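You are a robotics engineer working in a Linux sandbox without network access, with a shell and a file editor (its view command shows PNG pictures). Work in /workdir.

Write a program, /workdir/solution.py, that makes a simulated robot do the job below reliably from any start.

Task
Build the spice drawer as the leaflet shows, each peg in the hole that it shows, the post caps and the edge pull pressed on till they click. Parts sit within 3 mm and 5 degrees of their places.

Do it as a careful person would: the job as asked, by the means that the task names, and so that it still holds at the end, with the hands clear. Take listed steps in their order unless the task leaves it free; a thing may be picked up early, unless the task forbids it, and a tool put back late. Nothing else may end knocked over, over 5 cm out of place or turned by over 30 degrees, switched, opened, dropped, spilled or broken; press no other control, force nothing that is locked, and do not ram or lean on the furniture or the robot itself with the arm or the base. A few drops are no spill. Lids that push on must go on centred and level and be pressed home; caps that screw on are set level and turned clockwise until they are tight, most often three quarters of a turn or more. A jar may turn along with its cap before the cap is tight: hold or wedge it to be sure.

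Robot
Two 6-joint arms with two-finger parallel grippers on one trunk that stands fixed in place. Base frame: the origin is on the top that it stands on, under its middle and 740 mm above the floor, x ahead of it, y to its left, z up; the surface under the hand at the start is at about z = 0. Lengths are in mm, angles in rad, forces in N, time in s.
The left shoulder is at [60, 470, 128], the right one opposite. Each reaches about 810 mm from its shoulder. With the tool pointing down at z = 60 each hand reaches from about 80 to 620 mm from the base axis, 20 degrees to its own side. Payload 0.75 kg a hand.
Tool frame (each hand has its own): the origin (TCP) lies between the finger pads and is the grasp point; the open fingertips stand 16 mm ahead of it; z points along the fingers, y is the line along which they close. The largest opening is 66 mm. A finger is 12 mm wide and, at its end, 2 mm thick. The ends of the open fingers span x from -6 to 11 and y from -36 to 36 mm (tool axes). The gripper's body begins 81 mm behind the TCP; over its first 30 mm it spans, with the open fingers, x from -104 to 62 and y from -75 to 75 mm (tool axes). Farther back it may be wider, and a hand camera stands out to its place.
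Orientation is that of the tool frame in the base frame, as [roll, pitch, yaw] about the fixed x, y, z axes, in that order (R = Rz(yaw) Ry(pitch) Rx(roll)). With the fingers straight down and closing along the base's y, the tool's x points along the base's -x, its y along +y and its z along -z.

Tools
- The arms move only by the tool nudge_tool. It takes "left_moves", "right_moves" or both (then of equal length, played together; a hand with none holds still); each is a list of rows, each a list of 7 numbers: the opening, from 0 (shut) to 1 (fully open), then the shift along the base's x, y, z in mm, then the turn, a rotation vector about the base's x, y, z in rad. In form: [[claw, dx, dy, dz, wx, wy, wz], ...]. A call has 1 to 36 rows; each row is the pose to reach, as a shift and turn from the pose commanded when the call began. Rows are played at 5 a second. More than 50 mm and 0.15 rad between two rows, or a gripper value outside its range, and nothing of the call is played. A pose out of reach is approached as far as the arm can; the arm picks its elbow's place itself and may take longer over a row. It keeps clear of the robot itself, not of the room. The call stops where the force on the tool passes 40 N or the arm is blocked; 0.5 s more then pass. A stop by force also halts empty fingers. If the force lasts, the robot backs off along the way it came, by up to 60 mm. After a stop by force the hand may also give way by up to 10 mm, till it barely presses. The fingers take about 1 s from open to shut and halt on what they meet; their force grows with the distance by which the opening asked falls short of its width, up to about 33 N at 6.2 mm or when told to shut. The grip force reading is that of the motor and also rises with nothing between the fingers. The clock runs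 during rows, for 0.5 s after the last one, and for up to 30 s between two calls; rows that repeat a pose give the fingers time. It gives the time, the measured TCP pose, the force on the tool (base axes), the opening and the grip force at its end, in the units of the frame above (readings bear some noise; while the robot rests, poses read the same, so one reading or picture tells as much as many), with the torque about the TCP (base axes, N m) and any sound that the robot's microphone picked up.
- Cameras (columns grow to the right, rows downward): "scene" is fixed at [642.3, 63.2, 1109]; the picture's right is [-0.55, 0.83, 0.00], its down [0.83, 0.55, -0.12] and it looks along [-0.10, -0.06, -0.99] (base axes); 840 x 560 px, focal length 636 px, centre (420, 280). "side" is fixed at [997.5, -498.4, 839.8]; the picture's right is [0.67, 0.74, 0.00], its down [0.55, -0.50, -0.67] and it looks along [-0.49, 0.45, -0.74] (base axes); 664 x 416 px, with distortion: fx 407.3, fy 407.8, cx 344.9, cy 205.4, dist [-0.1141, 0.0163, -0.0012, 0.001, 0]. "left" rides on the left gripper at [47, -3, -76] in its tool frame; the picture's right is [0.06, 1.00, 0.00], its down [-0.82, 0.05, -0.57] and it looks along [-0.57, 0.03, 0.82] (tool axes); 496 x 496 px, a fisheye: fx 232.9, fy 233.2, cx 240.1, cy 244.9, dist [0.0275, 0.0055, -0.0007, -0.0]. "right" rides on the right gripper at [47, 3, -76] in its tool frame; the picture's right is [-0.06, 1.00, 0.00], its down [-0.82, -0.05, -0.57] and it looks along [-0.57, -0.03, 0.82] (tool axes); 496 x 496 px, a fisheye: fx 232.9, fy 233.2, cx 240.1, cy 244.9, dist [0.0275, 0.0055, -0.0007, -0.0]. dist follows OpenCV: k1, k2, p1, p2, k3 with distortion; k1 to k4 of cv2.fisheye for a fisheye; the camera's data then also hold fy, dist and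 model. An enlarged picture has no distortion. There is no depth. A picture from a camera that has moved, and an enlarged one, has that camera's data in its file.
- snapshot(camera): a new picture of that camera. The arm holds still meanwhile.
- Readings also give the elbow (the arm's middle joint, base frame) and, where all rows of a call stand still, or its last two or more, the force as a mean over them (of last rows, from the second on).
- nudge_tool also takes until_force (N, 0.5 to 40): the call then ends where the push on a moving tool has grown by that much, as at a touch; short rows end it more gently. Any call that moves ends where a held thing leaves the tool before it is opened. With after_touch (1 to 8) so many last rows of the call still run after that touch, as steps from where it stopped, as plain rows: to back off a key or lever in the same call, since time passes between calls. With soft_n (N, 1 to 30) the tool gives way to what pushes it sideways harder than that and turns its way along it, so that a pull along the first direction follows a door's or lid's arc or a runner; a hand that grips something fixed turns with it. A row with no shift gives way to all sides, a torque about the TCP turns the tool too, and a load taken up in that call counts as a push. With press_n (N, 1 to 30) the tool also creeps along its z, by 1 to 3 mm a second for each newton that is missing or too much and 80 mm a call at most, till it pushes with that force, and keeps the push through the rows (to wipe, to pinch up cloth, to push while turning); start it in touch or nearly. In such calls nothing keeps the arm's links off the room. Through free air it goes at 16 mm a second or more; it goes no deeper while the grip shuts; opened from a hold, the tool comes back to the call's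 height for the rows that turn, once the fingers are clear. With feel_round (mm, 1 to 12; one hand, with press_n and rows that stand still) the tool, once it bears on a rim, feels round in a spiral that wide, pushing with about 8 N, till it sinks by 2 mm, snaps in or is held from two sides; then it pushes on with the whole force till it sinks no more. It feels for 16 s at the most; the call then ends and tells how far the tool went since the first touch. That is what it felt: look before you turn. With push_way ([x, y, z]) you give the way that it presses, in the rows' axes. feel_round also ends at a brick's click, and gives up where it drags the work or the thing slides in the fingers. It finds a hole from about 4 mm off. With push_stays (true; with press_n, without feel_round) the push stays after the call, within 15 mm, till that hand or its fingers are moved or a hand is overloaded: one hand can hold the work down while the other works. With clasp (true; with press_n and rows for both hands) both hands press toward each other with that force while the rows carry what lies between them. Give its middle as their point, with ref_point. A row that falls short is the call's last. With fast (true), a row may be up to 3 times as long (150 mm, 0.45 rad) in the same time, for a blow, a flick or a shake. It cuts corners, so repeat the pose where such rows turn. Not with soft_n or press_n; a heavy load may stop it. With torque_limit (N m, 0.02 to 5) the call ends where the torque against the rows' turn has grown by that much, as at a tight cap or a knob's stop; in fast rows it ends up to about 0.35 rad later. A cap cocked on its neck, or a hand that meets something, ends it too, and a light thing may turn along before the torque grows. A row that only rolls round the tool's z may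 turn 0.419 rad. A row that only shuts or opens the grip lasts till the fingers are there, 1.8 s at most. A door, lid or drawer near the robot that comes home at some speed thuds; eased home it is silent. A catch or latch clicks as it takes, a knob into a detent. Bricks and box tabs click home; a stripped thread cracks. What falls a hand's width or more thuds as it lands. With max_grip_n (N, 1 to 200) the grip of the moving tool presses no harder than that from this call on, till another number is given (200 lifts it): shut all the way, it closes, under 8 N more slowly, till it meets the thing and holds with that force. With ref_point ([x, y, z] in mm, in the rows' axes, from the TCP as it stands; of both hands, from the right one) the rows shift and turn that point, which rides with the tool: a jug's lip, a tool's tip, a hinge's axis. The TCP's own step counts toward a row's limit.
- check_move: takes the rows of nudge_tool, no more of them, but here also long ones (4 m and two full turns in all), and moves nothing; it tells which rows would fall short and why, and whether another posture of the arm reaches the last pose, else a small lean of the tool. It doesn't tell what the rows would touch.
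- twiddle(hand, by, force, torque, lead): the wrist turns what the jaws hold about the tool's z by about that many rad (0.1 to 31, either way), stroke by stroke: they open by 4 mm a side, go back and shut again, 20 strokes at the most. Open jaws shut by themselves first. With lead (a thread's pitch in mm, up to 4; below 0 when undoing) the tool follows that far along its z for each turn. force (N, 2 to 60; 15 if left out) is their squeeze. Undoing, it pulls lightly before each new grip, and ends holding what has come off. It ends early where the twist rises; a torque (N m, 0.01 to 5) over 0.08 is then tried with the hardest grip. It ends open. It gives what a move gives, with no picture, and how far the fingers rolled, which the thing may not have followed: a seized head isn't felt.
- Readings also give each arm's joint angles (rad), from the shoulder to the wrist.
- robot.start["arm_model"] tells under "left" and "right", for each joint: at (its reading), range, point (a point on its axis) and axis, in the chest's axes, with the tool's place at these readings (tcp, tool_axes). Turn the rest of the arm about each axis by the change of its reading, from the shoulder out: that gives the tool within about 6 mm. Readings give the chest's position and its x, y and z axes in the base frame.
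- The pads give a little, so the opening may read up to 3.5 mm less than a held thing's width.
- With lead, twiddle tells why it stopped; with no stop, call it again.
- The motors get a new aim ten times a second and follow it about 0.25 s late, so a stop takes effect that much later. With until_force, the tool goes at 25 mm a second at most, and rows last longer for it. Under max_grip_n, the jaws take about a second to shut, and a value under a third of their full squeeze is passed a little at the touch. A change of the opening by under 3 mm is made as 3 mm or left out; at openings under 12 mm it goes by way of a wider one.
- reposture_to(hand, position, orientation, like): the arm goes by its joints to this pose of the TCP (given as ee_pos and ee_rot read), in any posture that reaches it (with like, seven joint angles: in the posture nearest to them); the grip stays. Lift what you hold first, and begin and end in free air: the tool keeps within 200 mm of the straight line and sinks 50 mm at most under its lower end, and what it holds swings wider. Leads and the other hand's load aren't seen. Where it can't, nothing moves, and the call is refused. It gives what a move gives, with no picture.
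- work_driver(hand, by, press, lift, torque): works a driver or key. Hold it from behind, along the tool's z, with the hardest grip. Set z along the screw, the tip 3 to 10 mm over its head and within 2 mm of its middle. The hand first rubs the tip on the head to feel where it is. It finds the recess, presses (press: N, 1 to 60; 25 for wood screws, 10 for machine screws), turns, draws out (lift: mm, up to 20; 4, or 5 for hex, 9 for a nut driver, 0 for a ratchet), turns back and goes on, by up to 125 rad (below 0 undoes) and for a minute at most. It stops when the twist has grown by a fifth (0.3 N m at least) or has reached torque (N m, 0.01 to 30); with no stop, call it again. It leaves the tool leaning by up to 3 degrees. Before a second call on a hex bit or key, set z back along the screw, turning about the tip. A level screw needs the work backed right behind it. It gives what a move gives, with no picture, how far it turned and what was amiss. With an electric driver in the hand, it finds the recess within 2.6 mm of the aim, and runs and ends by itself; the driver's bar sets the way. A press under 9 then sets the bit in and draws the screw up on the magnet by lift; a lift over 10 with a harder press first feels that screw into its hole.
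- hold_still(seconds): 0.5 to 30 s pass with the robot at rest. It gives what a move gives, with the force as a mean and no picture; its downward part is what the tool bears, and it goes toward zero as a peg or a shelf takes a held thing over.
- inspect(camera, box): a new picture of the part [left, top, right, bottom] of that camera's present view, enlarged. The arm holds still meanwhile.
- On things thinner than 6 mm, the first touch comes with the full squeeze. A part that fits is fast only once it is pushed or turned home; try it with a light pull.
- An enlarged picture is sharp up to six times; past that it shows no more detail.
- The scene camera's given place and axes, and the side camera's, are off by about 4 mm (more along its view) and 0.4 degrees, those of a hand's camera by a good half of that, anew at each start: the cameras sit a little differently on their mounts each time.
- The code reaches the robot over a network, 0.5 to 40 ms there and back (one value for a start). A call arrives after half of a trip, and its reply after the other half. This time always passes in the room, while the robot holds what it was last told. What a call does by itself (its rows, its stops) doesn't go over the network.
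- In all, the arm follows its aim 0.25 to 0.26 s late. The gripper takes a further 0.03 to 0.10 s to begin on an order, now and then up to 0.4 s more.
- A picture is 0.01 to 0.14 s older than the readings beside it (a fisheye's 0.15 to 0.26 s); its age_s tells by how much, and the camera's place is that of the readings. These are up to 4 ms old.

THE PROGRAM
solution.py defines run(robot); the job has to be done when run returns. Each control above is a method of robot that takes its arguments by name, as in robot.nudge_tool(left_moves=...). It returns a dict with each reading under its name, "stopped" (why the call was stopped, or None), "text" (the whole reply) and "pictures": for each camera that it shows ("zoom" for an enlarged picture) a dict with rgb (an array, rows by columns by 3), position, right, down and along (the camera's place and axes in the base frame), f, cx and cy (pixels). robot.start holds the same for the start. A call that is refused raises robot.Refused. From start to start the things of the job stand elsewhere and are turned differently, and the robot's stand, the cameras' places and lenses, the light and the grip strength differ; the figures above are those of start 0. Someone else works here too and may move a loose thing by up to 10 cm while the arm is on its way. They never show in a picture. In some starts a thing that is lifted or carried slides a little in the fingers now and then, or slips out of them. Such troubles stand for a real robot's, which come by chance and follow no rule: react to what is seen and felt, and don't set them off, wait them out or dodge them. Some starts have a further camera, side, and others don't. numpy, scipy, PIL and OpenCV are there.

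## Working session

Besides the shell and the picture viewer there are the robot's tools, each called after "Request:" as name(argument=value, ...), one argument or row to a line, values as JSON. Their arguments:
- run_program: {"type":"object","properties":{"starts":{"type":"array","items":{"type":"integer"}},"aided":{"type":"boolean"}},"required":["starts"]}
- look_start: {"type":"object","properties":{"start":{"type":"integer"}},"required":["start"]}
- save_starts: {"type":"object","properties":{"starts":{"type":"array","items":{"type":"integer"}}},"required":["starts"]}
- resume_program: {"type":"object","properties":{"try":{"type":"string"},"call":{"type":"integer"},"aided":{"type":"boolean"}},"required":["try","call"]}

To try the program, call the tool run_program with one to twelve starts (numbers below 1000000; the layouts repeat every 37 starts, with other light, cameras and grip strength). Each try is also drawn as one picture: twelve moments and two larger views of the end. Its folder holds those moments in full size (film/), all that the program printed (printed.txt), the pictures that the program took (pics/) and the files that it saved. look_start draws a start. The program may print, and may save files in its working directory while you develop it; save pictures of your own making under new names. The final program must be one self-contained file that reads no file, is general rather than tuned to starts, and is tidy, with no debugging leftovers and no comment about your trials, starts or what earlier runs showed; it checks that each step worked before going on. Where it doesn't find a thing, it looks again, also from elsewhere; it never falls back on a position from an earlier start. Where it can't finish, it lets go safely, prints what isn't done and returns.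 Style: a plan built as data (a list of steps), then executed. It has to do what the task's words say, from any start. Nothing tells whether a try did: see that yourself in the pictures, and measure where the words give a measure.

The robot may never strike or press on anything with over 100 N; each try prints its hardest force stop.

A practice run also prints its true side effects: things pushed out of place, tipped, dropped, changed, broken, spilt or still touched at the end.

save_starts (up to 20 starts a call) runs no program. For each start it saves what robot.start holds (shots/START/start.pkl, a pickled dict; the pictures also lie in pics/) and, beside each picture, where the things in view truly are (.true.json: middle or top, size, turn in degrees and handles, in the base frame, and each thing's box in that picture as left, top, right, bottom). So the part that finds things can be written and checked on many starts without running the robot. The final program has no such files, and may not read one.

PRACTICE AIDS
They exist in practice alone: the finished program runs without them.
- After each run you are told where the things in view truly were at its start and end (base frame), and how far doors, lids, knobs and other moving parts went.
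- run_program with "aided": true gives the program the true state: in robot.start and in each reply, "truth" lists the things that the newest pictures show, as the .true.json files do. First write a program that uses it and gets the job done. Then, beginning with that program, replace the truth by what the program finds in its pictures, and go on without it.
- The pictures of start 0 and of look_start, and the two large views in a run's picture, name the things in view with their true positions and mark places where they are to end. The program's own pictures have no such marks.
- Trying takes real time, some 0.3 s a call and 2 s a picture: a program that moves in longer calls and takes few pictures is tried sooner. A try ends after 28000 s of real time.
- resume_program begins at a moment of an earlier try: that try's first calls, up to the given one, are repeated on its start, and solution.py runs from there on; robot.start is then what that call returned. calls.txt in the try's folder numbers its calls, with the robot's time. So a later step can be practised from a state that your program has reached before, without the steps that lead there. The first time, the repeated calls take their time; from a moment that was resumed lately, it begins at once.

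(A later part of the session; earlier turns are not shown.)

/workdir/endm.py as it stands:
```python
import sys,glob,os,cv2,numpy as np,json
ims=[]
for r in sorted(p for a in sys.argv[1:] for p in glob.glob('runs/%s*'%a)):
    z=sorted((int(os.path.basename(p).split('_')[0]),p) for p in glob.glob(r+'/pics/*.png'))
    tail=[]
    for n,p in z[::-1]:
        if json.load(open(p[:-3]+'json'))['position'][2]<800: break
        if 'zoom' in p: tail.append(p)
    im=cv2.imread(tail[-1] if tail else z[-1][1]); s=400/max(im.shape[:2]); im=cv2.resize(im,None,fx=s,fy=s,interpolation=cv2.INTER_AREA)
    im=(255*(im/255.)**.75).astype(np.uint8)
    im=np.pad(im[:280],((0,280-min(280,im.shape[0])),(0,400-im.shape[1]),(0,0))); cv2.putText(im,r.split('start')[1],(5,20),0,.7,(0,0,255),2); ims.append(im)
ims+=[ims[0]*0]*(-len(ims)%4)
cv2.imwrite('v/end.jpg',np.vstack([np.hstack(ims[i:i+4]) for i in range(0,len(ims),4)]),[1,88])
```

Request:
run_program(
  starts=[1013,1014,1015,1016,1017,1018,1019,1020,1021,1022,1023,1024],
)

```text
start 1013: the program ran to its end; ended at 2753 s after 1746 calls; force stops 0; side effects: none; picture: runs/067_start1013/film.png
truly, at the start (base frame, mm): drawer bottom middle [493.0, -1.0, 11.0], turned 92.0 degrees; corner post middle [405.0, 200.0, 52.0], turned 90.0 degrees; corner post middle [406.0, 254.0, 52.0], turned 90.0 degrees; corner post middle [406.0, 308.0, 52.0], turned 90.0 degrees; corner post middle [406.0, 362.0, 52.0], turned 90.0 degrees; jar peg middle [651.0, 133.0, 34.0], turned 123.0 degrees; jar peg middle [476.0, 254.0, 41.0], turned 90.0 degrees; jar peg middle [476.0, 308.0, 41.0], turned 90.0 degrees; jar peg middle [225.0, 273.0, 34.0], turned 160.0 degrees; short divider middle [625.0, -410.0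, 36.0], turned 90.0 degrees; short divider middle [625.0, -260.0, 36.0], turned 90.0 degrees; long divider middle [572.0, -335.0, 36.0], turned 90.0 degrees; plain side panel middle [525.0, -335.0, 44.0], turned 90.0 degrees; ribbed side panel middle [477.0, -335.0, 44.0], turned 90.0 degrees; back panel middle [427.0, -335.0, 44.0], turned 90.0 degrees; oak front panel middle [286.0, -335.0, 41.0], turned 14.0 degrees
truly, at the end (base frame, mm): drawer bottom middle [467.0, -16.0, 11.0], turned 71.0 degrees; corner post middle [407.0, 141.0, 55.0], turned -109.0 degrees; corner post middle [323.0, -101.0, 55.0], turned -19.0 degrees; corner post middle [611.0, 70.0, 55.0], turned 159.0 degrees; corner post middle [527.0, -172.0, 55.0], turned 71.0 degrees; jar peg middle [520.0, 70.0, 44.0], turned 34.0 degrees; jar peg middle [426.0, 67.0, 44.0], turned -108.0 degrees; jar peg middle [456.0, 20.0, 44.0], turned -169.0 degrees; jar peg middle [539.0, -8.0, 44.0], turned 124.0 degrees; short divider middle [479.0, -88.0, 49.0], turned 71.0 degrees; short divider middle [412.0, -64.0, 49.0], turned 71.0 degrees; long divider middle [463.0, -17.0, 49.0], turned 161.0 degrees; plain side panel middle [508.0, 105.0, 57.0], turned 161.0 degrees; ribbed side panel middle [425.0, -134.0, 57.0], turned 161.0 degrees; back panel middle [367.0, 19.0, 57.0], turned 71.0 degrees; oak front panel middle [566.0, -51.0, 57.0], turned 71.0 degrees
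Trying again, as things aren't where they were.
Trying again, as the right arm fell short.
reached 99

start 1014: the program ran to its end; ended at 2484 s after 1593 calls; force stops 0; side effects: none; picture: runs/067_start1014/film.png
truly, at the start (base frame, mm): drawer bottom middle [450.0, -88.0, 11.0], turned 91.0 degrees; corner post middle [360.0, 144.0, 52.0], turned 90.0 degrees; corner post middle [360.0, 198.0, 52.0], turned 90.0 degrees; corner post middle [360.0, 252.0, 52.0], turned 90.0 degrees; corner post middle [360.0, 306.0, 52.0], turned 90.0 degrees; jar peg middle [622.0, 55.0, 34.0], turned -39.0 degrees; jar peg middle [430.0, 198.0, 41.0], turned 90.0 degrees; jar peg middle [430.0, 252.0, 41.0], turned 90.0 degrees; jar peg middle [226.0, 198.0, 34.0], turned -98.0 degrees; short divider middle [575.0, -460.0, 36.0], turned 90.0 degrees; short divider middle [575.0, -310.0, 36.0], turned 90.0 degrees; long divider middle [522.0, -385.0, 36.0], turned 90.0 degrees; plain side panel middle [475.0, -385.0, 44.0], turned 90.0 degrees; ribbed side panel middle [428.0, -385.0, 44.0], turned 90.0 degrees; back panel middle [378.0, -385.0, 44.0], turned 90.0 degrees; oak front panel middle [322.0, -385.0, 44.0], turned 90.0 degrees
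truly, at the end (base frame, mm): drawer bottom middle [428.0, -97.0, 11.0], turned 90.0 degrees; corner post middle [536.0, -226.0, 55.0], turned 90.0 degrees; corner post middle [319.0, 30.0, 55.0], turned -90.0 degrees; corner post middle [320.0, -226.0, 55.0], turned 0.0 degrees; corner post middle [535.0, 31.0, 55.0], turned 180.0 degrees; jar peg middle [493.0, -67.0, 44.0], turned -41.0 degrees; jar peg middle [361.0, -33.0, 44.0], turned 91.0 degrees; jar peg middle [405.0, -68.0, 44.0], turned 121.0 degrees; jar peg middle [449.0, 1.0, 44.0], turned 1.0 degrees; short divider middle [392.0, -162.0, 49.0], turned 90.0 degrees; short divider middle [462.0, -161.0, 49.0], turned 90.0 degrees; long divider middle [424.0, -101.0, 49.0], turned -180.0 degrees; plain side panel middle [426.0, 30.0, 57.0], turned -180.0 degrees; ribbed side panel middle [427.0, -223.0, 57.0], turned -180.0 degrees; back panel middle [321.0, -98.0, 57.0], turned 90.0 degrees; oak front panel middle [533.0, -98.0, 57.0], turned 90.0 degrees
reached 99

start 1015: the program ran to its end; ended at 3134 s after 2005 calls; force stops 0; side effects: none; picture: runs/067_start1015/film.png
truly, at the start (base frame, mm): drawer bottom middle [490.0, -52.0, 11.0], turned 89.0 degrees; corner post middle [410.0, 144.0, 52.0], turned 90.0 degrees; corner post middle [410.0, 198.0, 52.0], turned 90.0 degrees; corner post middle [410.0, 252.0, 52.0], turned 90.0 degrees; corner post middle [410.0, 306.0, 52.0], turned 90.0 degrees; jar peg middle [642.0, -37.0, 34.0], turned 166.0 degrees; jar peg middle [480.0, 198.0, 41.0], turned 90.0 degrees; jar peg middle [480.0, 252.0, 41.0], turned 90.0 degrees; jar peg middle [322.0, 183.0, 34.0], turned 52.0 degrees; short divider middle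 [625.0, -460.0, 36.0], turned 90.0 degrees; short divider middle [625.0, -310.0, 36.0], turned 90.0 degrees; long divider middle [572.0, -385.0, 36.0], turned 90.0 degrees; plain side panel middle [525.0, -385.0, 44.0], turned 90.0 degrees; ribbed side panel middle [477.0, -385.0, 44.0], turned 90.0 degrees; back panel middle [427.0, -385.0, 44.0], turned 90.0 degrees; oak front panel middle [372.0, -385.0, 44.0], turned 90.0 degrees
truly, at the end (base frame, mm): drawer bottom middle [473.0, -56.0, 11.0], turned 80.0 degrees; corner post middle [390.0, 89.0, 55.0], turned -100.0 degrees; corner post middle [344.0, -163.0, 55.0], turned -10.0 degrees; corner post middle [603.0, 50.0, 55.0], turned 168.0 degrees; corner post middle [556.0, -202.0, 55.0], turned 80.0 degrees; jar peg middle [544.0, -39.0, 44.0], turned -163.0 degrees; jar peg middle [420.0, 19.0, 44.0], turned 110.0 degrees; jar peg middle [457.0, -23.0, 44.0], turned 176.0 degrees; jar peg middle [513.0, 36.0, 44.0], turned 113.0 degrees; short divider middle [496.0, -126.0, 49.0], turned 80.0 degrees; short divider middle [427.0, -113.0, 49.0], turned 80.0 degrees; long divider middle [469.0, -59.0, 49.0], turned 169.0 degrees; plain side panel middle [496.0, 69.0, 57.0], turned 170.0 degrees; ribbed side panel middle [450.0, -180.0, 57.0], turned 169.0 degrees; back panel middle [369.0, -38.0, 57.0], turned 80.0 degrees; oak front panel middle [576.0, -76.0, 57.0], turned 80.0 degrees
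Trying again, as things aren't where they were.
reached 99

start 1016: the program ran to its end; ended at 2528 s after 1615 calls; force stops 0; side effects: none; picture: runs/067_start1016/film.png
truly, at the start (base frame, mm): drawer bottom middle [493.0, -23.0, 11.0], turned 97.0 degrees; corner post middle [410.0, 194.0, 52.0], turned 90.0 degrees; corner post middle [410.0, 248.0, 52.0], turned 90.0 degrees; corner post middle [410.0, 302.0, 52.0], turned 90.0 degrees; corner post middle [410.0, 356.0, 52.0], turned 90.0 degrees; jar peg middle [685.0, 110.0, 34.0], turned 117.0 degrees; jar peg middle [480.0, 248.0, 41.0], turned 90.0 degrees; jar peg middle [480.0, 302.0, 41.0], turned 90.0 degrees; jar peg middle [464.0, 476.0, 34.0], turned -92.0 degrees; short divider middle [625.0, -410.0, 36.0], turned 90.0 degrees; short divider middle [625.0, -260.0, 36.0], turned 90.0 degrees; long divider middle [572.0, -335.0, 36.0], turned 90.0 degrees; plain side panel middle [525.0, -335.0, 44.0], turned 90.0 degrees; ribbed side panel middle [477.0, -335.0, 44.0], turned 90.0 degrees; back panel middle [427.0, -335.0, 44.0], turned 90.0 degrees; oak front panel middle [372.0, -335.0, 44.0], turned 90.0 degrees
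truly, at the end (base frame, mm): drawer bottom middle [475.0, -48.0, 11.0], turned 79.0 degrees; corner post middle [393.0, 99.0, 55.0], turned -101.0 degrees; corner post middle [343.0, -153.0, 55.0], turned -11.0 degrees; corner post middle [605.0, 56.0, 55.0], turned 168.0 degrees; corner post middle [555.0, -195.0, 55.0], turned 79.0 degrees; jar peg middle [545.0, -31.0, 44.0], turned 104.0 degrees; jar peg middle [422.0, 28.0, 44.0], turned 79.0 degrees; jar peg middle [459.0, -14.0, 44.0], turned -177.0 degrees; jar peg middle [515.0, 44.0, 44.0], turned 4.0 degrees; short divider middle [427.0, -104.0, 49.0], turned 79.0 degrees; short divider middle [496.0, -118.0, 49.0], turned 79.0 degrees; long divider middle [470.0, -50.0, 49.0], turned 169.0 degrees; plain side panel middle [499.0, 78.0, 57.0], turned 169.0 degrees; ribbed side panel middle [449.0, -171.0, 57.0], turned 169.0 degrees; back panel middle [370.0, -28.0, 57.0], turned 79.0 degrees; oak front panel middle [578.0, -69.0, 57.0], turned 79.0 degrees
Trying again, as the cap isn't where it was.
reached 99

start 1017: the program ran to its end; ended at 2434 s after 1538 calls; force stops 0; side effects: none; picture: runs/067_start1017/film.png
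truly, at the start (base frame, mm): drawer bottom middle [478.0, -45.0, 11.0], turned 88.0 degrees; corner post middle [410.0, 194.0, 52.0], turned 90.0 degrees; corner post middle [410.0, 248.0, 52.0], turned 90.0 degrees; corner post middle [410.0, 302.0, 52.0], turned 90.0 degrees; corner post middle [410.0, 356.0, 52.0], turned 90.0 degrees; jar peg middle [628.0, -83.0, 34.0], turned -65.0 degrees; jar peg middle [480.0, 248.0, 41.0], turned 90.0 degrees; jar peg middle [480.0, 302.0, 41.0], turned 90.0 degrees; jar peg middle [682.0, 263.0, 34.0], turned -118.0 degrees; short divider middle [625.0, -410.0, 36.0], turned 90.0 degrees; short divider middle [625.0, -260.0, 36.0], turned 90.0 degrees; long divider middle [572.0, -335.0, 36.0], turned 90.0 degrees; plain side panel middle [525.0, -335.0, 44.0], turned 90.0 degrees; ribbed side panel middle [477.0, -335.0, 44.0], turned 90.0 degrees; back panel middle [427.0, -335.0, 44.0], turned 90.0 degrees; oak front panel middle [314.0, -393.0, 35.0], turned -67.0 degrees
truly, at the end (base frame, mm): drawer bottom middle [472.0, -52.0, 11.0], turned 77.0 degrees; corner post middle [396.0, 97.0, 55.0], turned -103.0 degrees; corner post middle [338.0, -152.0, 55.0], turned -13.0 degrees; corner post middle [606.0, 48.0, 55.0], turned 166.0 degrees; corner post middle [548.0, -202.0, 55.0], turned 77.0 degrees; jar peg middle [543.0, -38.0, 44.0], turned -3.0 degrees; jar peg middle [422.0, 26.0, 44.0], turned 92.0 degrees; jar peg middle [457.0, -18.0, 44.0], turned -58.0 degrees; jar peg middle [516.0, 39.0, 44.0], turned 172.0 degrees; short divider middle [423.0, -106.0, 49.0], turned 77.0 degrees; short divider middle [491.0, -123.0, 49.0], turned 77.0 degrees; long divider middle [468.0, -54.0, 49.0],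 turned 167.0 degrees; plain side panel middle [501.0, 73.0, 57.0], turned 167.0 degrees; ribbed side panel middle [443.0, -174.0, 57.0], turned 167.0 degrees; back panel middle [369.0, -29.0, 57.0], turned 77.0 degrees; oak front panel middle [574.0, -77.0, 57.0], turned 77.0 degrees
reached 99

start 1018: the program ran to its end; ended at 2621 s after 1699 calls; force stops 0; side effects: none; picture: runs/067_start1018/film.png
truly, at the start (base frame, mm): drawer bottom middle [498.0, -59.0, 11.0], turned 86.0 degrees; corner post middle [410.0, 144.0, 52.0], turned 90.0 degrees; corner post middle [410.0, 198.0, 52.0], turned 90.0 degrees; corner post middle [410.0, 252.0, 52.0], turned 90.0 degrees; corner post middle [410.0, 306.0, 52.0], turned 90.0 degrees; jar peg middle [334.0, 264.0, 34.0], turned -151.0 degrees; jar peg middle [480.0, 198.0, 41.0], turned 90.0 degrees; jar peg middle [480.0, 252.0, 41.0], turned 90.0 degrees; jar peg middle [663.0, 55.0, 34.0], turned 154.0 degrees; short divider middle [625.0, -460.0, 36.0], turned 90.0 degrees; short divider middle [625.0, -310.0, 36.0], turned 90.0 degrees; long divider middle [572.0, -385.0, 36.0], turned 90.0 degrees; plain side panel middle [525.0, -385.0, 44.0], turned 90.0 degrees; ribbed side panel middle [477.0, -385.0, 44.0], turned 90.0 degrees; back panel middle [427.0, -385.0, 44.0], turned 90.0 degrees; oak front panel middle [372.0, -385.0, 44.0], turned 90.0 degrees
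truly, at the end (base frame, mm): drawer bottom middle [474.0, -59.0, 11.0], turned 77.0 degrees; corner post middle [397.0, 90.0, 55.0], turned -103.0 degrees; corner post middle [340.0, -160.0, 55.0], turned -13.0 degrees; corner post middle [607.0, 42.0, 55.0], turned 166.0 degrees; corner post middle [551.0, -208.0, 55.0], turned 77.0 degrees; jar peg middle [517.0, 32.0, 44.0], turned 147.0 degrees; jar peg middle [424.0, 18.0, 44.0], turned 92.0 degrees; jar peg middle [459.0, -24.0, 44.0], turned 167.0 degrees; jar peg middle [545.0, -44.0, 44.0], turned 114.0 degrees; short divider middle [494.0, -129.0, 49.0], turned 77.0 degrees; short divider middle [425.0, -114.0, 49.0], turned 78.0 degrees; long divider middle [470.0, -61.0, 49.0], turned 167.0 degrees; plain side panel middle [501.0, 66.0, 57.0], turned 167.0 degrees; ribbed side panel middle [446.0, -181.0, 57.0], turned 167.0 degrees; back panel middle [370.0, -36.0, 57.0], turned 77.0 degrees; oak front panel middle [576.0, -83.0, 57.0], turned 77.0 degrees
reached 99

start 1019: the program ran to its end; ended at 2679 s after 1673 calls; force stops 0; side effects: none; picture: runs/067_start1019/film.png
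truly, at the start (base frame, mm): drawer bottom middle [532.0, -59.0, 11.0], turned 81.0 degrees; corner post middle [410.0, 144.0, 52.0], turned 90.0 degrees; corner post middle [410.0, 198.0, 52.0], turned 90.0 degrees; corner post middle [410.0, 252.0, 52.0], turned 90.0 degrees; corner post middle [410.0, 306.0, 52.0], turned 90.0 degrees; jar peg middle [528.0, 427.0, 34.0], turned -108.0 degrees; jar peg middle [480.0, 198.0, 41.0], turned 90.0 degrees; jar peg middle [480.0, 252.0, 41.0], turned 90.0 degrees; jar peg middle [338.0, 241.0, 34.0], turned -131.0 degrees; short divider middle [625.0, -460.0, 36.0], turned 90.0 degrees; short divider middle [625.0, -310.0, 36.0], turned 90.0 degrees; long divider middle [572.0, -385.0, 36.0], turned 90.0 degrees; plain side panel middle [525.0, -385.0, 44.0], turned 90.0 degrees; ribbed side panel middle [477.0, -385.0, 44.0], turned 90.0 degrees; back panel middle [427.0, -385.0, 44.0], turned 90.0 degrees; oak front panel middle [211.0, -445.0, 35.0], turned 112.0 degrees
truly, at the end (base frame, mm): drawer bottom middle [505.0, -60.0, 11.0], turned 75.0 degrees; corner post middle [434.0, 91.0, 55.0], turned -105.0 degrees; corner post middle [367.0, -156.0, 55.0], turned -15.0 degrees; corner post middle [642.0, 35.0, 55.0], turned 163.0 degrees; corner post middle [576.0, -212.0, 55.0], turned 75.0 degrees; jar peg middle [576.0, -48.0, 44.0], turned -57.0 degrees; jar peg middle [458.0, 19.0, 44.0], turned 135.0 degrees; jar peg middle [491.0, -25.0, 44.0], turned 152.0 degrees; jar peg middle [552.0, 29.0, 44.0], turned 102.0 degrees; short divider middle [521.0, -131.0, 49.0], turned 75.0 degrees; short divider middle [454.0, -113.0, 49.0], turned 75.0 degrees; long divider middle [501.0, -62.0, 49.0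], turned 165.0 degrees; plain side panel middle [537.0, 63.0, 57.0], turned 165.0 degrees; ribbed side panel middle [472.0, -182.0, 57.0], turned 165.0 degrees; back panel middle [402.0, -34.0, 57.0], turned 75.0 degrees; oak front panel middle [606.0, -88.0, 57.0], turned 75.0 degrees
reached 99

start 1020: the program ran to its end; ended at 2469 s after 1563 calls; force stops 0; side effects: none; picture: runs/067_start1020/film.png
truly, at the start (base frame, mm): drawer bottom middle [453.0, -67.0, 11.0], turned 84.0 degrees; corner post middle [350.0, 155.0, 52.0], turned 89.0 degrees; corner post middle [350.0, 209.0, 52.0], turned 89.0 degrees; corner post middle [351.0, 263.0, 52.0], turned 89.0 degrees; corner post middle [352.0, 317.0, 52.0], turned 89.0 degrees; jar peg middle [617.0, 71.0, 34.0], turned 175.0 degrees; jar peg middle [420.0, 207.0, 41.0], turned 89.0 degrees; jar peg middle [421.0, 261.0, 41.0], turned 89.0 degrees; jar peg middle [175.0, 171.0, 34.0], turned 133.0 degrees; short divider middle [575.0, -460.0, 36.0], turned 90.0 degrees; short divider middle [575.0, -310.0, 36.0], turned 90.0 degrees; long divider middle [522.0, -385.0, 36.0], turned 90.0 degrees; plain side panel middle [475.0, -385.0, 44.0], turned 90.0 degrees; ribbed side panel middle [427.0, -385.0, 44.0], turned 90.0 degrees; back panel middle [377.0, -385.0, 44.0], turned 90.0 degrees; oak front panel middle [322.0, -385.0, 44.0], turned 90.0 degrees
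truly, at the end (base frame, mm): drawer bottom middle [433.0, -77.0, 11.0], turned 87.0 degrees; corner post middle [532.0, -212.0, 55.0], turned 87.0 degrees; corner post middle [332.0, 57.0, 55.0], turned -93.0 degrees; corner post middle [317.0, -199.0, 55.0], turned -3.0 degrees; corner post middle [548.0, 44.0, 55.0], turned 175.0 degrees; jar peg middle [460.0, 20.0, 44.0], turned 70.0 degrees; jar peg middle [371.0, -9.0, 44.0], turned 86.0 degrees; jar peg middle [412.0, -46.0, 44.0], turned -151.0 degrees; jar peg middle [500.0, -51.0, 44.0], turned -115.0 degrees; short divider middle [393.0, -139.0, 49.0], turned 87.0 degrees; short divider middle [463.0, -143.0, 49.0], turned 87.0 degrees; long divider middle [429.0, -80.0, 49.0], turned 177.0 degrees; plain side panel middle [439.0, 50.0, 57.0], turned 177.0 degrees; ribbed side panel middle [424.0, -203.0, 57.0], turned 176.0 degrees; back panel middle [326.0, -72.0, 57.0], turned 87.0 degrees; oak front panel middle [537.0, -84.0, 57.0], turned 87.0 degrees
reached 99

start 1021: the program ran to its end; ended at 2674 s after 1672 calls; force stops 0; side effects: none; picture: runs/067_start1021/film.png
truly, at the start (base frame, mm): drawer bottom middle [452.0, -69.0, 11.0], turned 91.0 degrees; corner post middle [360.0, 144.0, 52.0], turned 90.0 degrees; corner post middle [360.0, 198.0, 52.0], turned 90.0 degrees; corner post middle [360.0, 252.0, 52.0], turned 90.0 degrees; corner post middle [360.0, 306.0, 52.0], turned 90.0 degrees; jar peg middle [385.0, 376.0, 34.0], turned -98.0 degrees; jar peg middle [430.0, 198.0, 41.0], turned 90.0 degrees; jar peg middle [430.0, 252.0, 41.0], turned 90.0 degrees; jar peg middle [288.0, 399.0, 34.0], turned 14.0 degrees; short divider middle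 [575.0, -460.0, 36.0], turned 90.0 degrees; short divider middle [575.0, -310.0, 36.0], turned 90.0 degrees; long divider middle [522.0, -385.0, 36.0], turned 90.0 degrees; plain side panel middle [475.0, -385.0, 44.0], turned 90.0 degrees; ribbed side panel middle [427.0, -385.0, 44.0], turned 90.0 degrees; back panel middle [377.0, -385.0, 44.0], turned 90.0 degrees; oak front panel middle [197.0, -428.0, 35.0], turned -73.0 degrees
truly, at the end (base frame, mm): drawer bottom middle [432.0, -79.0, 11.0], turned 88.0 degrees; corner post middle [537.0, -210.0, 55.0], turned 88.0 degrees; corner post middle [328.0, 52.0, 55.0], turned -92.0 degrees; corner post middle [321.0, -204.0, 55.0], turned -2.0 degrees; corner post middle [544.0, 46.0, 55.0], turned 178.0 degrees; jar peg middle [499.0, -50.0, 44.0], turned -38.0 degrees; jar peg middle [368.0, -13.0, 44.0], turned 89.0 degrees; jar peg middle [411.0, -48.0, 44.0], turned -149.0 degrees; jar peg middle [457.0, 19.0, 44.0], turned 87.0 degrees; short divider middle [395.0, -142.0, 49.0], turned 89.0 degrees; short divider middle [465.0, -144.0, 49.0], turned 89.0 degrees; long divider middle [429.0, -82.0, 49.0], turned 178.0 degrees; plain side panel middle [435.0, 49.0, 57.0], turned 178.0 degrees; ribbed side panel middle [428.0, -204.0, 57.0], turned 178.0 degrees; back panel middle [326.0, -77.0, 57.0], turned 88.0 degrees; oak front panel middle [537.0, -82.0, 57.0], turned 88.0 degrees
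Trying again, as the cap can't be fitted as it lies in the fingers.
Trying again, as the cap isn't where it was.
reached 99

start 1022: the program ran to its end; ended at 2641 s after 1654 calls; force stops 0; side effects: none; picture: runs/067_start1022/film.png
truly, at the start (base frame, mm): drawer bottom middle [477.0, -12.0, 11.0], turned 94.0 degrees; corner post middle [405.0, 199.0, 52.0], turned 90.0 degrees; corner post middle [406.0, 253.0, 52.0], turned 90.0 degrees; corner post middle [406.0, 307.0, 52.0], turned 90.0 degrees; corner post middle [407.0, 361.0, 52.0], turned 90.0 degrees; jar peg middle [585.0, 490.0, 34.0], turned -168.0 degrees; jar peg middle [476.0, 252.0, 41.0], turned 89.0 degrees; jar peg middle [476.0, 306.0, 41.0], turned 89.0 degrees; jar peg middle [636.0, 23.0, 34.0], turned 56.0 degrees; short divider middle [625.0, -410.0, 36.0], turned 90.0 degrees; short divider middle [625.0, -260.0, 36.0], turned 90.0 degrees; long divider middle [572.0, -335.0, 36.0], turned 90.0 degrees; plain side panel middle [525.0, -335.0, 44.0], turned 90.0 degrees; ribbed side panel middle [477.0, -335.0, 44.0], turned 90.0 degrees; back panel middle [427.0, -335.0, 44.0], turned 90.0 degrees; oak front panel middle [250.0, -367.0, 35.0], turned -58.0 degrees
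truly, at the end (base frame, mm): drawer bottom middle [454.0, -12.0, 11.0], turned 105.0 degrees; corner post middle [524.0, 141.0, 55.0], turned -165.0 degrees; corner post middle [384.0, -164.0, 55.0], turned 15.0 degrees; corner post middle [316.0, 83.0, 55.0], turned -75.0 degrees; corner post middle [592.0, -106.0, 55.0], turned 106.0 degrees; jar peg middle [449.0, 89.0, 44.0], turned -154.0 degrees; jar peg middle [373.0, 33.0, 44.0], turned 150.0 degrees; jar peg middle [425.0, 12.0, 44.0], turned -152.0 degrees; jar peg middle [510.0, 35.0, 44.0], turned 25.0 degrees; short divider middle [437.0, -83.0, 49.0], turned 106.0 degrees; short divider middle [505.0, -65.0, 49.0], turned 106.0 degrees; long divider middle [451.0, -15.0, 49.0], turned -164.0 degrees; plain side panel middle [420.0, 112.0, 57.0], turned -165.0 degrees; ribbed side panel middle [487.0, -133.0, 57.0], turned -165.0 degrees; back panel middle [352.0, -41.0, 57.0], turned 105.0 degrees; oak front panel middle [555.0, 17.0, 57.0], turned 105.0 degrees
Trying again, as things aren't where they were.
Trying again, as there is no clear way for the right arm.
reached 99

start 1023: the program ran to its end; ended at 2489 s after 1616 calls; force stops 0; side effects: none; picture: runs/067_start1023/film.png
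truly, at the start (base frame, mm): drawer bottom middle [487.0, -64.0, 11.0], turned 95.0 degrees; corner post middle [410.0, 144.0, 52.0], turned 90.0 degrees; corner post middle [410.0, 198.0, 52.0], turned 90.0 degrees; corner post middle [410.0, 252.0, 52.0], turned 90.0 degrees; corner post middle [410.0, 306.0, 52.0], turned 90.0 degrees; jar peg middle [222.0, 248.0, 34.0], turned 150.0 degrees; jar peg middle [480.0, 198.0, 41.0], turned 90.0 degrees; jar peg middle [480.0, 252.0, 41.0], turned 90.0 degrees; jar peg middle [661.0, 380.0, 34.0], turned -41.0 degrees; short divider middle [625.0, -460.0, 36.0], turned 90.0 degrees; short divider middle [625.0, -310.0, 36.0], turned 90.0 degrees; long divider middle [572.0, -385.0, 36.0], turned 90.0 degrees; plain side panel middle [525.0, -385.0, 44.0], turned 90.0 degrees; ribbed side panel middle [477.0, -385.0, 44.0], turned 90.0 degrees; back panel middle [427.0, -385.0, 44.0], turned 90.0 degrees; oak front panel middle [372.0, -385.0, 44.0], turned 90.0 degrees
truly, at the end (base frame, mm): drawer bottom middle [463.0, -53.0, 11.0], turned 82.0 degrees; corner post middle [373.0, 89.0, 55.0], turned -98.0 degrees; corner post middle [338.0, -165.0, 55.0], turned -8.0 degrees; corner post middle [587.0, 59.0, 55.0], turned 171.0 degrees; corner post middle [552.0, -194.0, 55.0], turned 82.0 degrees; jar peg middle [498.0, 42.0, 44.0], turned -112.0 degrees; jar peg middle [406.0, 20.0, 44.0], turned 83.0 degrees; jar peg middle [445.0, -20.0, 44.0], turned -173.0 degrees; jar peg middle [532.0, -32.0, 44.0], turned -113.0 degrees; short divider middle [488.0, -121.0, 49.0], turned 82.0 degrees; short divider middle [419.0, -111.0, 49.0], turned 82.0 degrees; long divider middle [459.0, -55.0, 49.0],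 turned 172.0 degrees; plain side panel middle [479.0, 74.0, 57.0], turned 172.0 degrees; ribbed side panel middle [445.0, -177.0, 57.0], turned 172.0 degrees; back panel middle [357.0, -39.0, 57.0], turned 82.0 degrees; oak front panel middle [567.0, -68.0, 57.0], turned 82.0 degrees
reached 99

start 1024: the program ran to its end; ended at 2417 s after 1561 calls; force stops 0; side effects: none; picture: runs/067_start1024/film.png
truly, at the start (base frame, mm): drawer bottom middle [461.0, -82.0, 11.0], turned 86.0 degrees; corner post middle [360.0, 144.0, 52.0], turned 90.0 degrees; corner post middle [360.0, 198.0, 52.0], turned 90.0 degrees; corner post middle [360.0, 252.0, 52.0], turned 90.0 degrees; corner post middle [360.0, 306.0, 52.0], turned 90.0 degrees; jar peg middle [528.0, 92.0, 34.0], turned -85.0 degrees; jar peg middle [430.0, 198.0, 41.0], turned 90.0 degrees; jar peg middle [430.0, 252.0, 41.0], turned 90.0 degrees; jar peg middle [200.0, 325.0, 34.0], turned 163.0 degrees; short divider middle [575.0, -460.0, 36.0], turned 90.0 degrees; short divider middle [575.0, -310.0, 36.0], turned 90.0 degrees; long divider middle [522.0, -385.0, 36.0], turned 90.0 degrees; plain side panel middle [475.0, -385.0, 44.0], turned 90.0 degrees; ribbed side panel middle [427.0, -385.0, 44.0], turned 90.0 degrees; back panel middle [377.0, -385.0, 44.0], turned 90.0 degrees; oak front panel middle [322.0, -385.0, 44.0], turned 90.0 degrees
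truly, at the end (base frame, mm): drawer bottom middle [441.0, -93.0, 11.0], turned 88.0 degrees; corner post middle [336.0, 38.0, 55.0], turned -92.0 degrees; corner post middle [328.0, -218.0, 55.0], turned -2.0 degrees; corner post middle [552.0, 32.0, 55.0], turned 177.0 degrees; corner post middle [544.0, -225.0, 55.0], turned 88.0 degrees; jar peg middle [465.0, 5.0, 44.0], turned -86.0 degrees; jar peg middle [376.0, -27.0, 44.0], turned 88.0 degrees; jar peg middle [419.0, -62.0, 44.0], turned -151.0 degrees; jar peg middle [507.0, -65.0, 44.0], turned -98.0 degrees; short divider middle [403.0, -156.0, 49.0], turned 88.0 degrees; short divider middle [473.0, -158.0, 49.0], turned 88.0 degrees; long divider middle [437.0, -96.0, 49.0], turned 178.0 degrees; plain side panel middle [444.0, 35.0, 57.0], turned 178.0 degrees; ribbed side panel middle [436.0, -219.0, 57.0], turned 178.0 degrees; back panel middle [334.0, -91.0, 57.0], turned 88.0 degrees; oak front panel middle [545.0, -97.0, 57.0], turned 88.0 degrees
Trying again, as the right arm fell short.
Trying again, as things aren't where they were.
reached 99
```

```bash
cd /workdir && ./py endm.py 067; for r in runs/067*; do echo "$r clicks: $(grep -c "heard.*\(snap\|click\)" $r/log.txt) thuds: $(grep -c "heard.*thud" $r/log.txt) presses: $(grep -c '   press ' $r/log.txt) snags: $(grep -c SNAG $r/log.txt)"; done; grep -h "TROUBLE\|SNAG" runs/067*/log.txt | sed 's/call.*//' | sort | uniq -c | sort -rn; grep -h "heard" runs/067*/log.txt | sed 's/.*heard/heard/' | sed 's/[0-9.]\+/N/g' | cut -c1-100 | sort | uniq -c; diff -r src src_067 && echo same
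```

```text
runs/067_start1013 clicks: 5 thuds: 0 presses: 0 snags: 1
runs/067_start1014 clicks: 5 thuds: 0 presses: 0 snags: 0
runs/067_start1015 clicks: 5 thuds: 0 presses: 0 snags: 1
runs/067_start1016 clicks: 5 thuds: 0 presses: 0 snags: 0
runs/067_start1017 clicks: 5 thuds: 0 presses: 0 snags: 1
runs/067_start1018 clicks: 5 thuds: 0 presses: 0 snags: 0
runs/067_start1019 clicks: 5 thuds: 0 presses: 0 snags: 0
runs/067_start1020 clicks: 5 thuds: 0 presses: 0 snags: 0
runs/067_start1021 clicks: 5 thuds: 0 presses: 5 snags: 1
runs/067_start1022 clicks: 5 thuds: 0 presses: 0 snags: 0
runs/067_start1023 clicks: 5 thuds: 0 presses: 0 snags: 0
runs/067_start1024 clicks: 5 thuds: 0 presses: 0 snags: 0
      4 TROUBLE things aren't where they were 
      2 TROUBLE the right arm fell short 
      2 TROUBLE the cap isn't where it was 
      2 SNAG the cap slipped off its seat 
      1 TROUBLE there is no clear way for the right arm 
      1 TROUBLE the cap can't be fitted as it lies in the fingers 
      1 SNAG the short divider didn't go home 
      1 SNAG the cap didn't slip over its seat 
     60 heard: snap']
same
```

View /workdir/v/end.jpg

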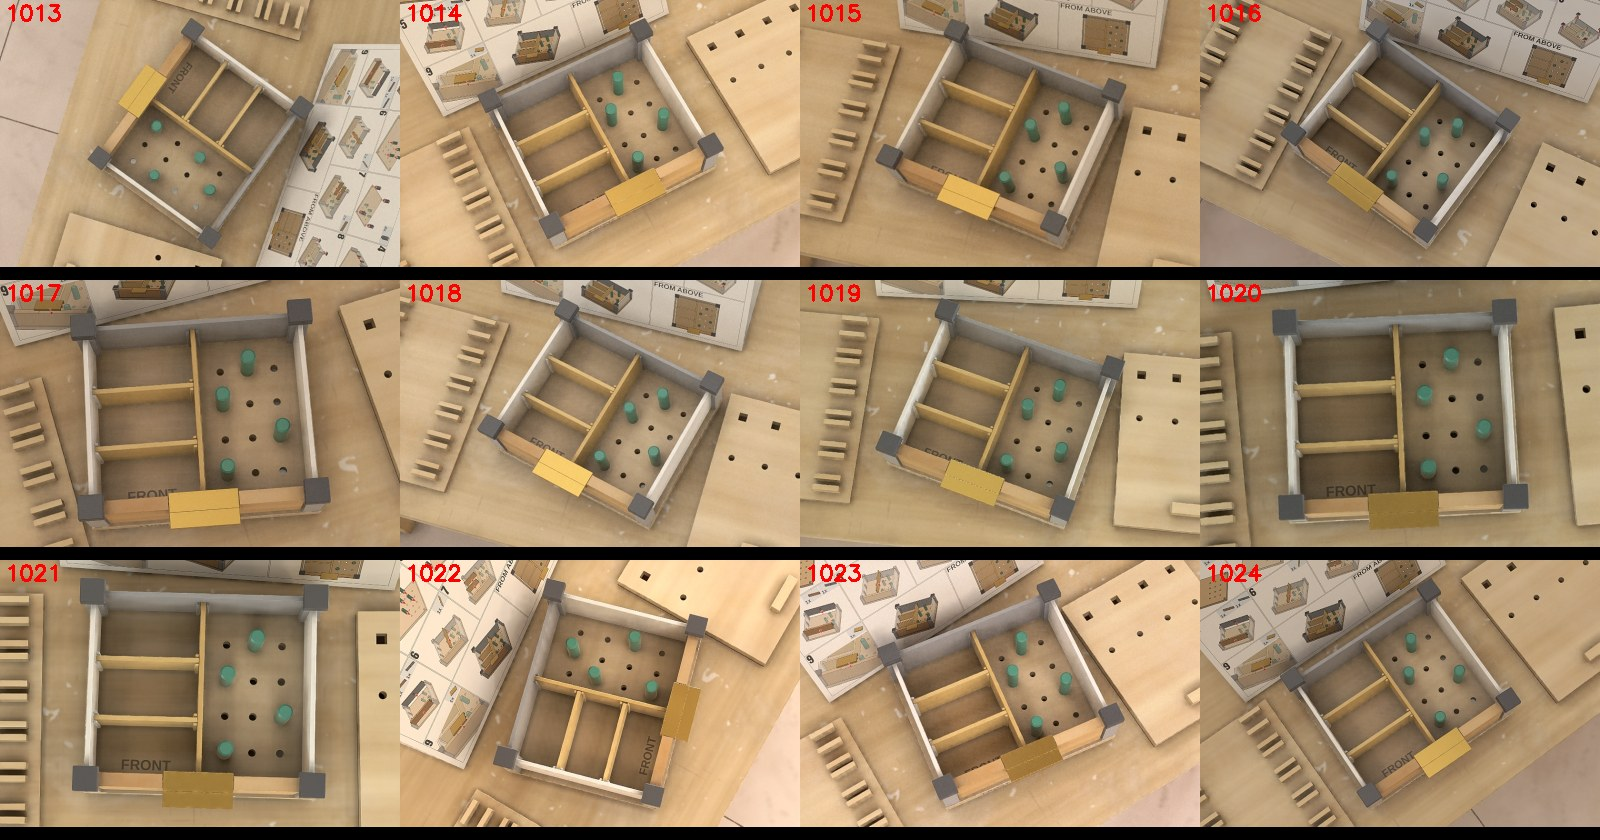

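```bash
cd /workdir && ./py final.py solution.py && wc -l solution.py && grep -n -i -E "open\(|pickle|json|imwrite|savez|np\.load|#dev|trial|start [0-9]|truth|debug" solution.py | head -20; sed -n 1,80p solution.py
```

```text
undefined set()
unused {'run', '_'}
unused attrs set()
  local unused read_leaflet {'view'}
  local unused edges {'eye'}
  local unused hides {'eye'}
  local unused shun {'cost'}
2806 lines; longest 158 over 140: 28
2806 solution.py
"""Builds the spice drawer of the leaflet with two arms.

The overhead camera finds the drawer bottom, the rack, the tray and the parts, and reads the pegs' holes off the leaflet.
Each arm learns how its readings err by looking at the drawer bottom. plan() then lists the steps as data, and run() works
through them: a part is picked up, passed to the other hand if need be, and fitted while the free hand's camera looks on.
Every step is checked by sight or sound; after a trouble the program takes stock anew and tries again.

Lengths are in mm, angles in rad and forces in N.
"""
import functools
import itertools
from dataclasses import dataclass

import cv2
import numpy as np
from scipy.spatial.transform import Rotation

# ---------------------------------------------------------------- poses (4 x 4 matrices; most helpers also take stacks)

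UP = np.array([0.0, 0.0, 1.0])
DEG = np.pi / 180
SAME = np.eye(4)


def norm(v):
    return np.linalg.norm(v, axis=-1)


def unit(v):
    return np.asarray(v, float) / max(norm(v), 1e-9)


def ramp(value, low, high):
    return np.clip((value - low) / (high - low), 0, 1)


def turn(vector):
    return cv2.Rodrigues(np.asarray(vector, float))[0]


def turn_vector(R):
    return Rotation.from_matrix(R).as_rotvec()


def pose(p=(0, 0, 0), R=np.eye(3)):
    T = np.zeros(np.broadcast_shapes(np.shape(p)[:-1], np.shape(R)[:-2]) + (4, 4))
    T[..., :3, :3], T[..., :3, 3], T[..., 3, 3] = R, p, 1
    return T


def about(axis, angle):
    i, j = (axis + 1) % 3, (axis + 2) % 3
    T = np.tile(SAME, np.shape(angle) + (1, 1))
    T[..., i, i] = T[..., j, j] = np.cos(angle)
    T[..., j, i], T[..., i, j] = np.sin(angle), -np.sin(angle)
    return T


def rot_x(angle):
    return about(0, angle)


def rot_y(angle):
    return about(1, angle)


def rot_z(angle):
    return about(2, angle)


def at(x, y, z=0.0, degrees=0.0):
    return pose((x, y, z)) @ rot_z(degrees * DEG)


def inv(T):
    R = np.swapaxes(T[..., :3, :3], -1, -2)
    return pose(-(R @ T[..., :3, 3:])[..., 0], R)


def squared_up(T):
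```

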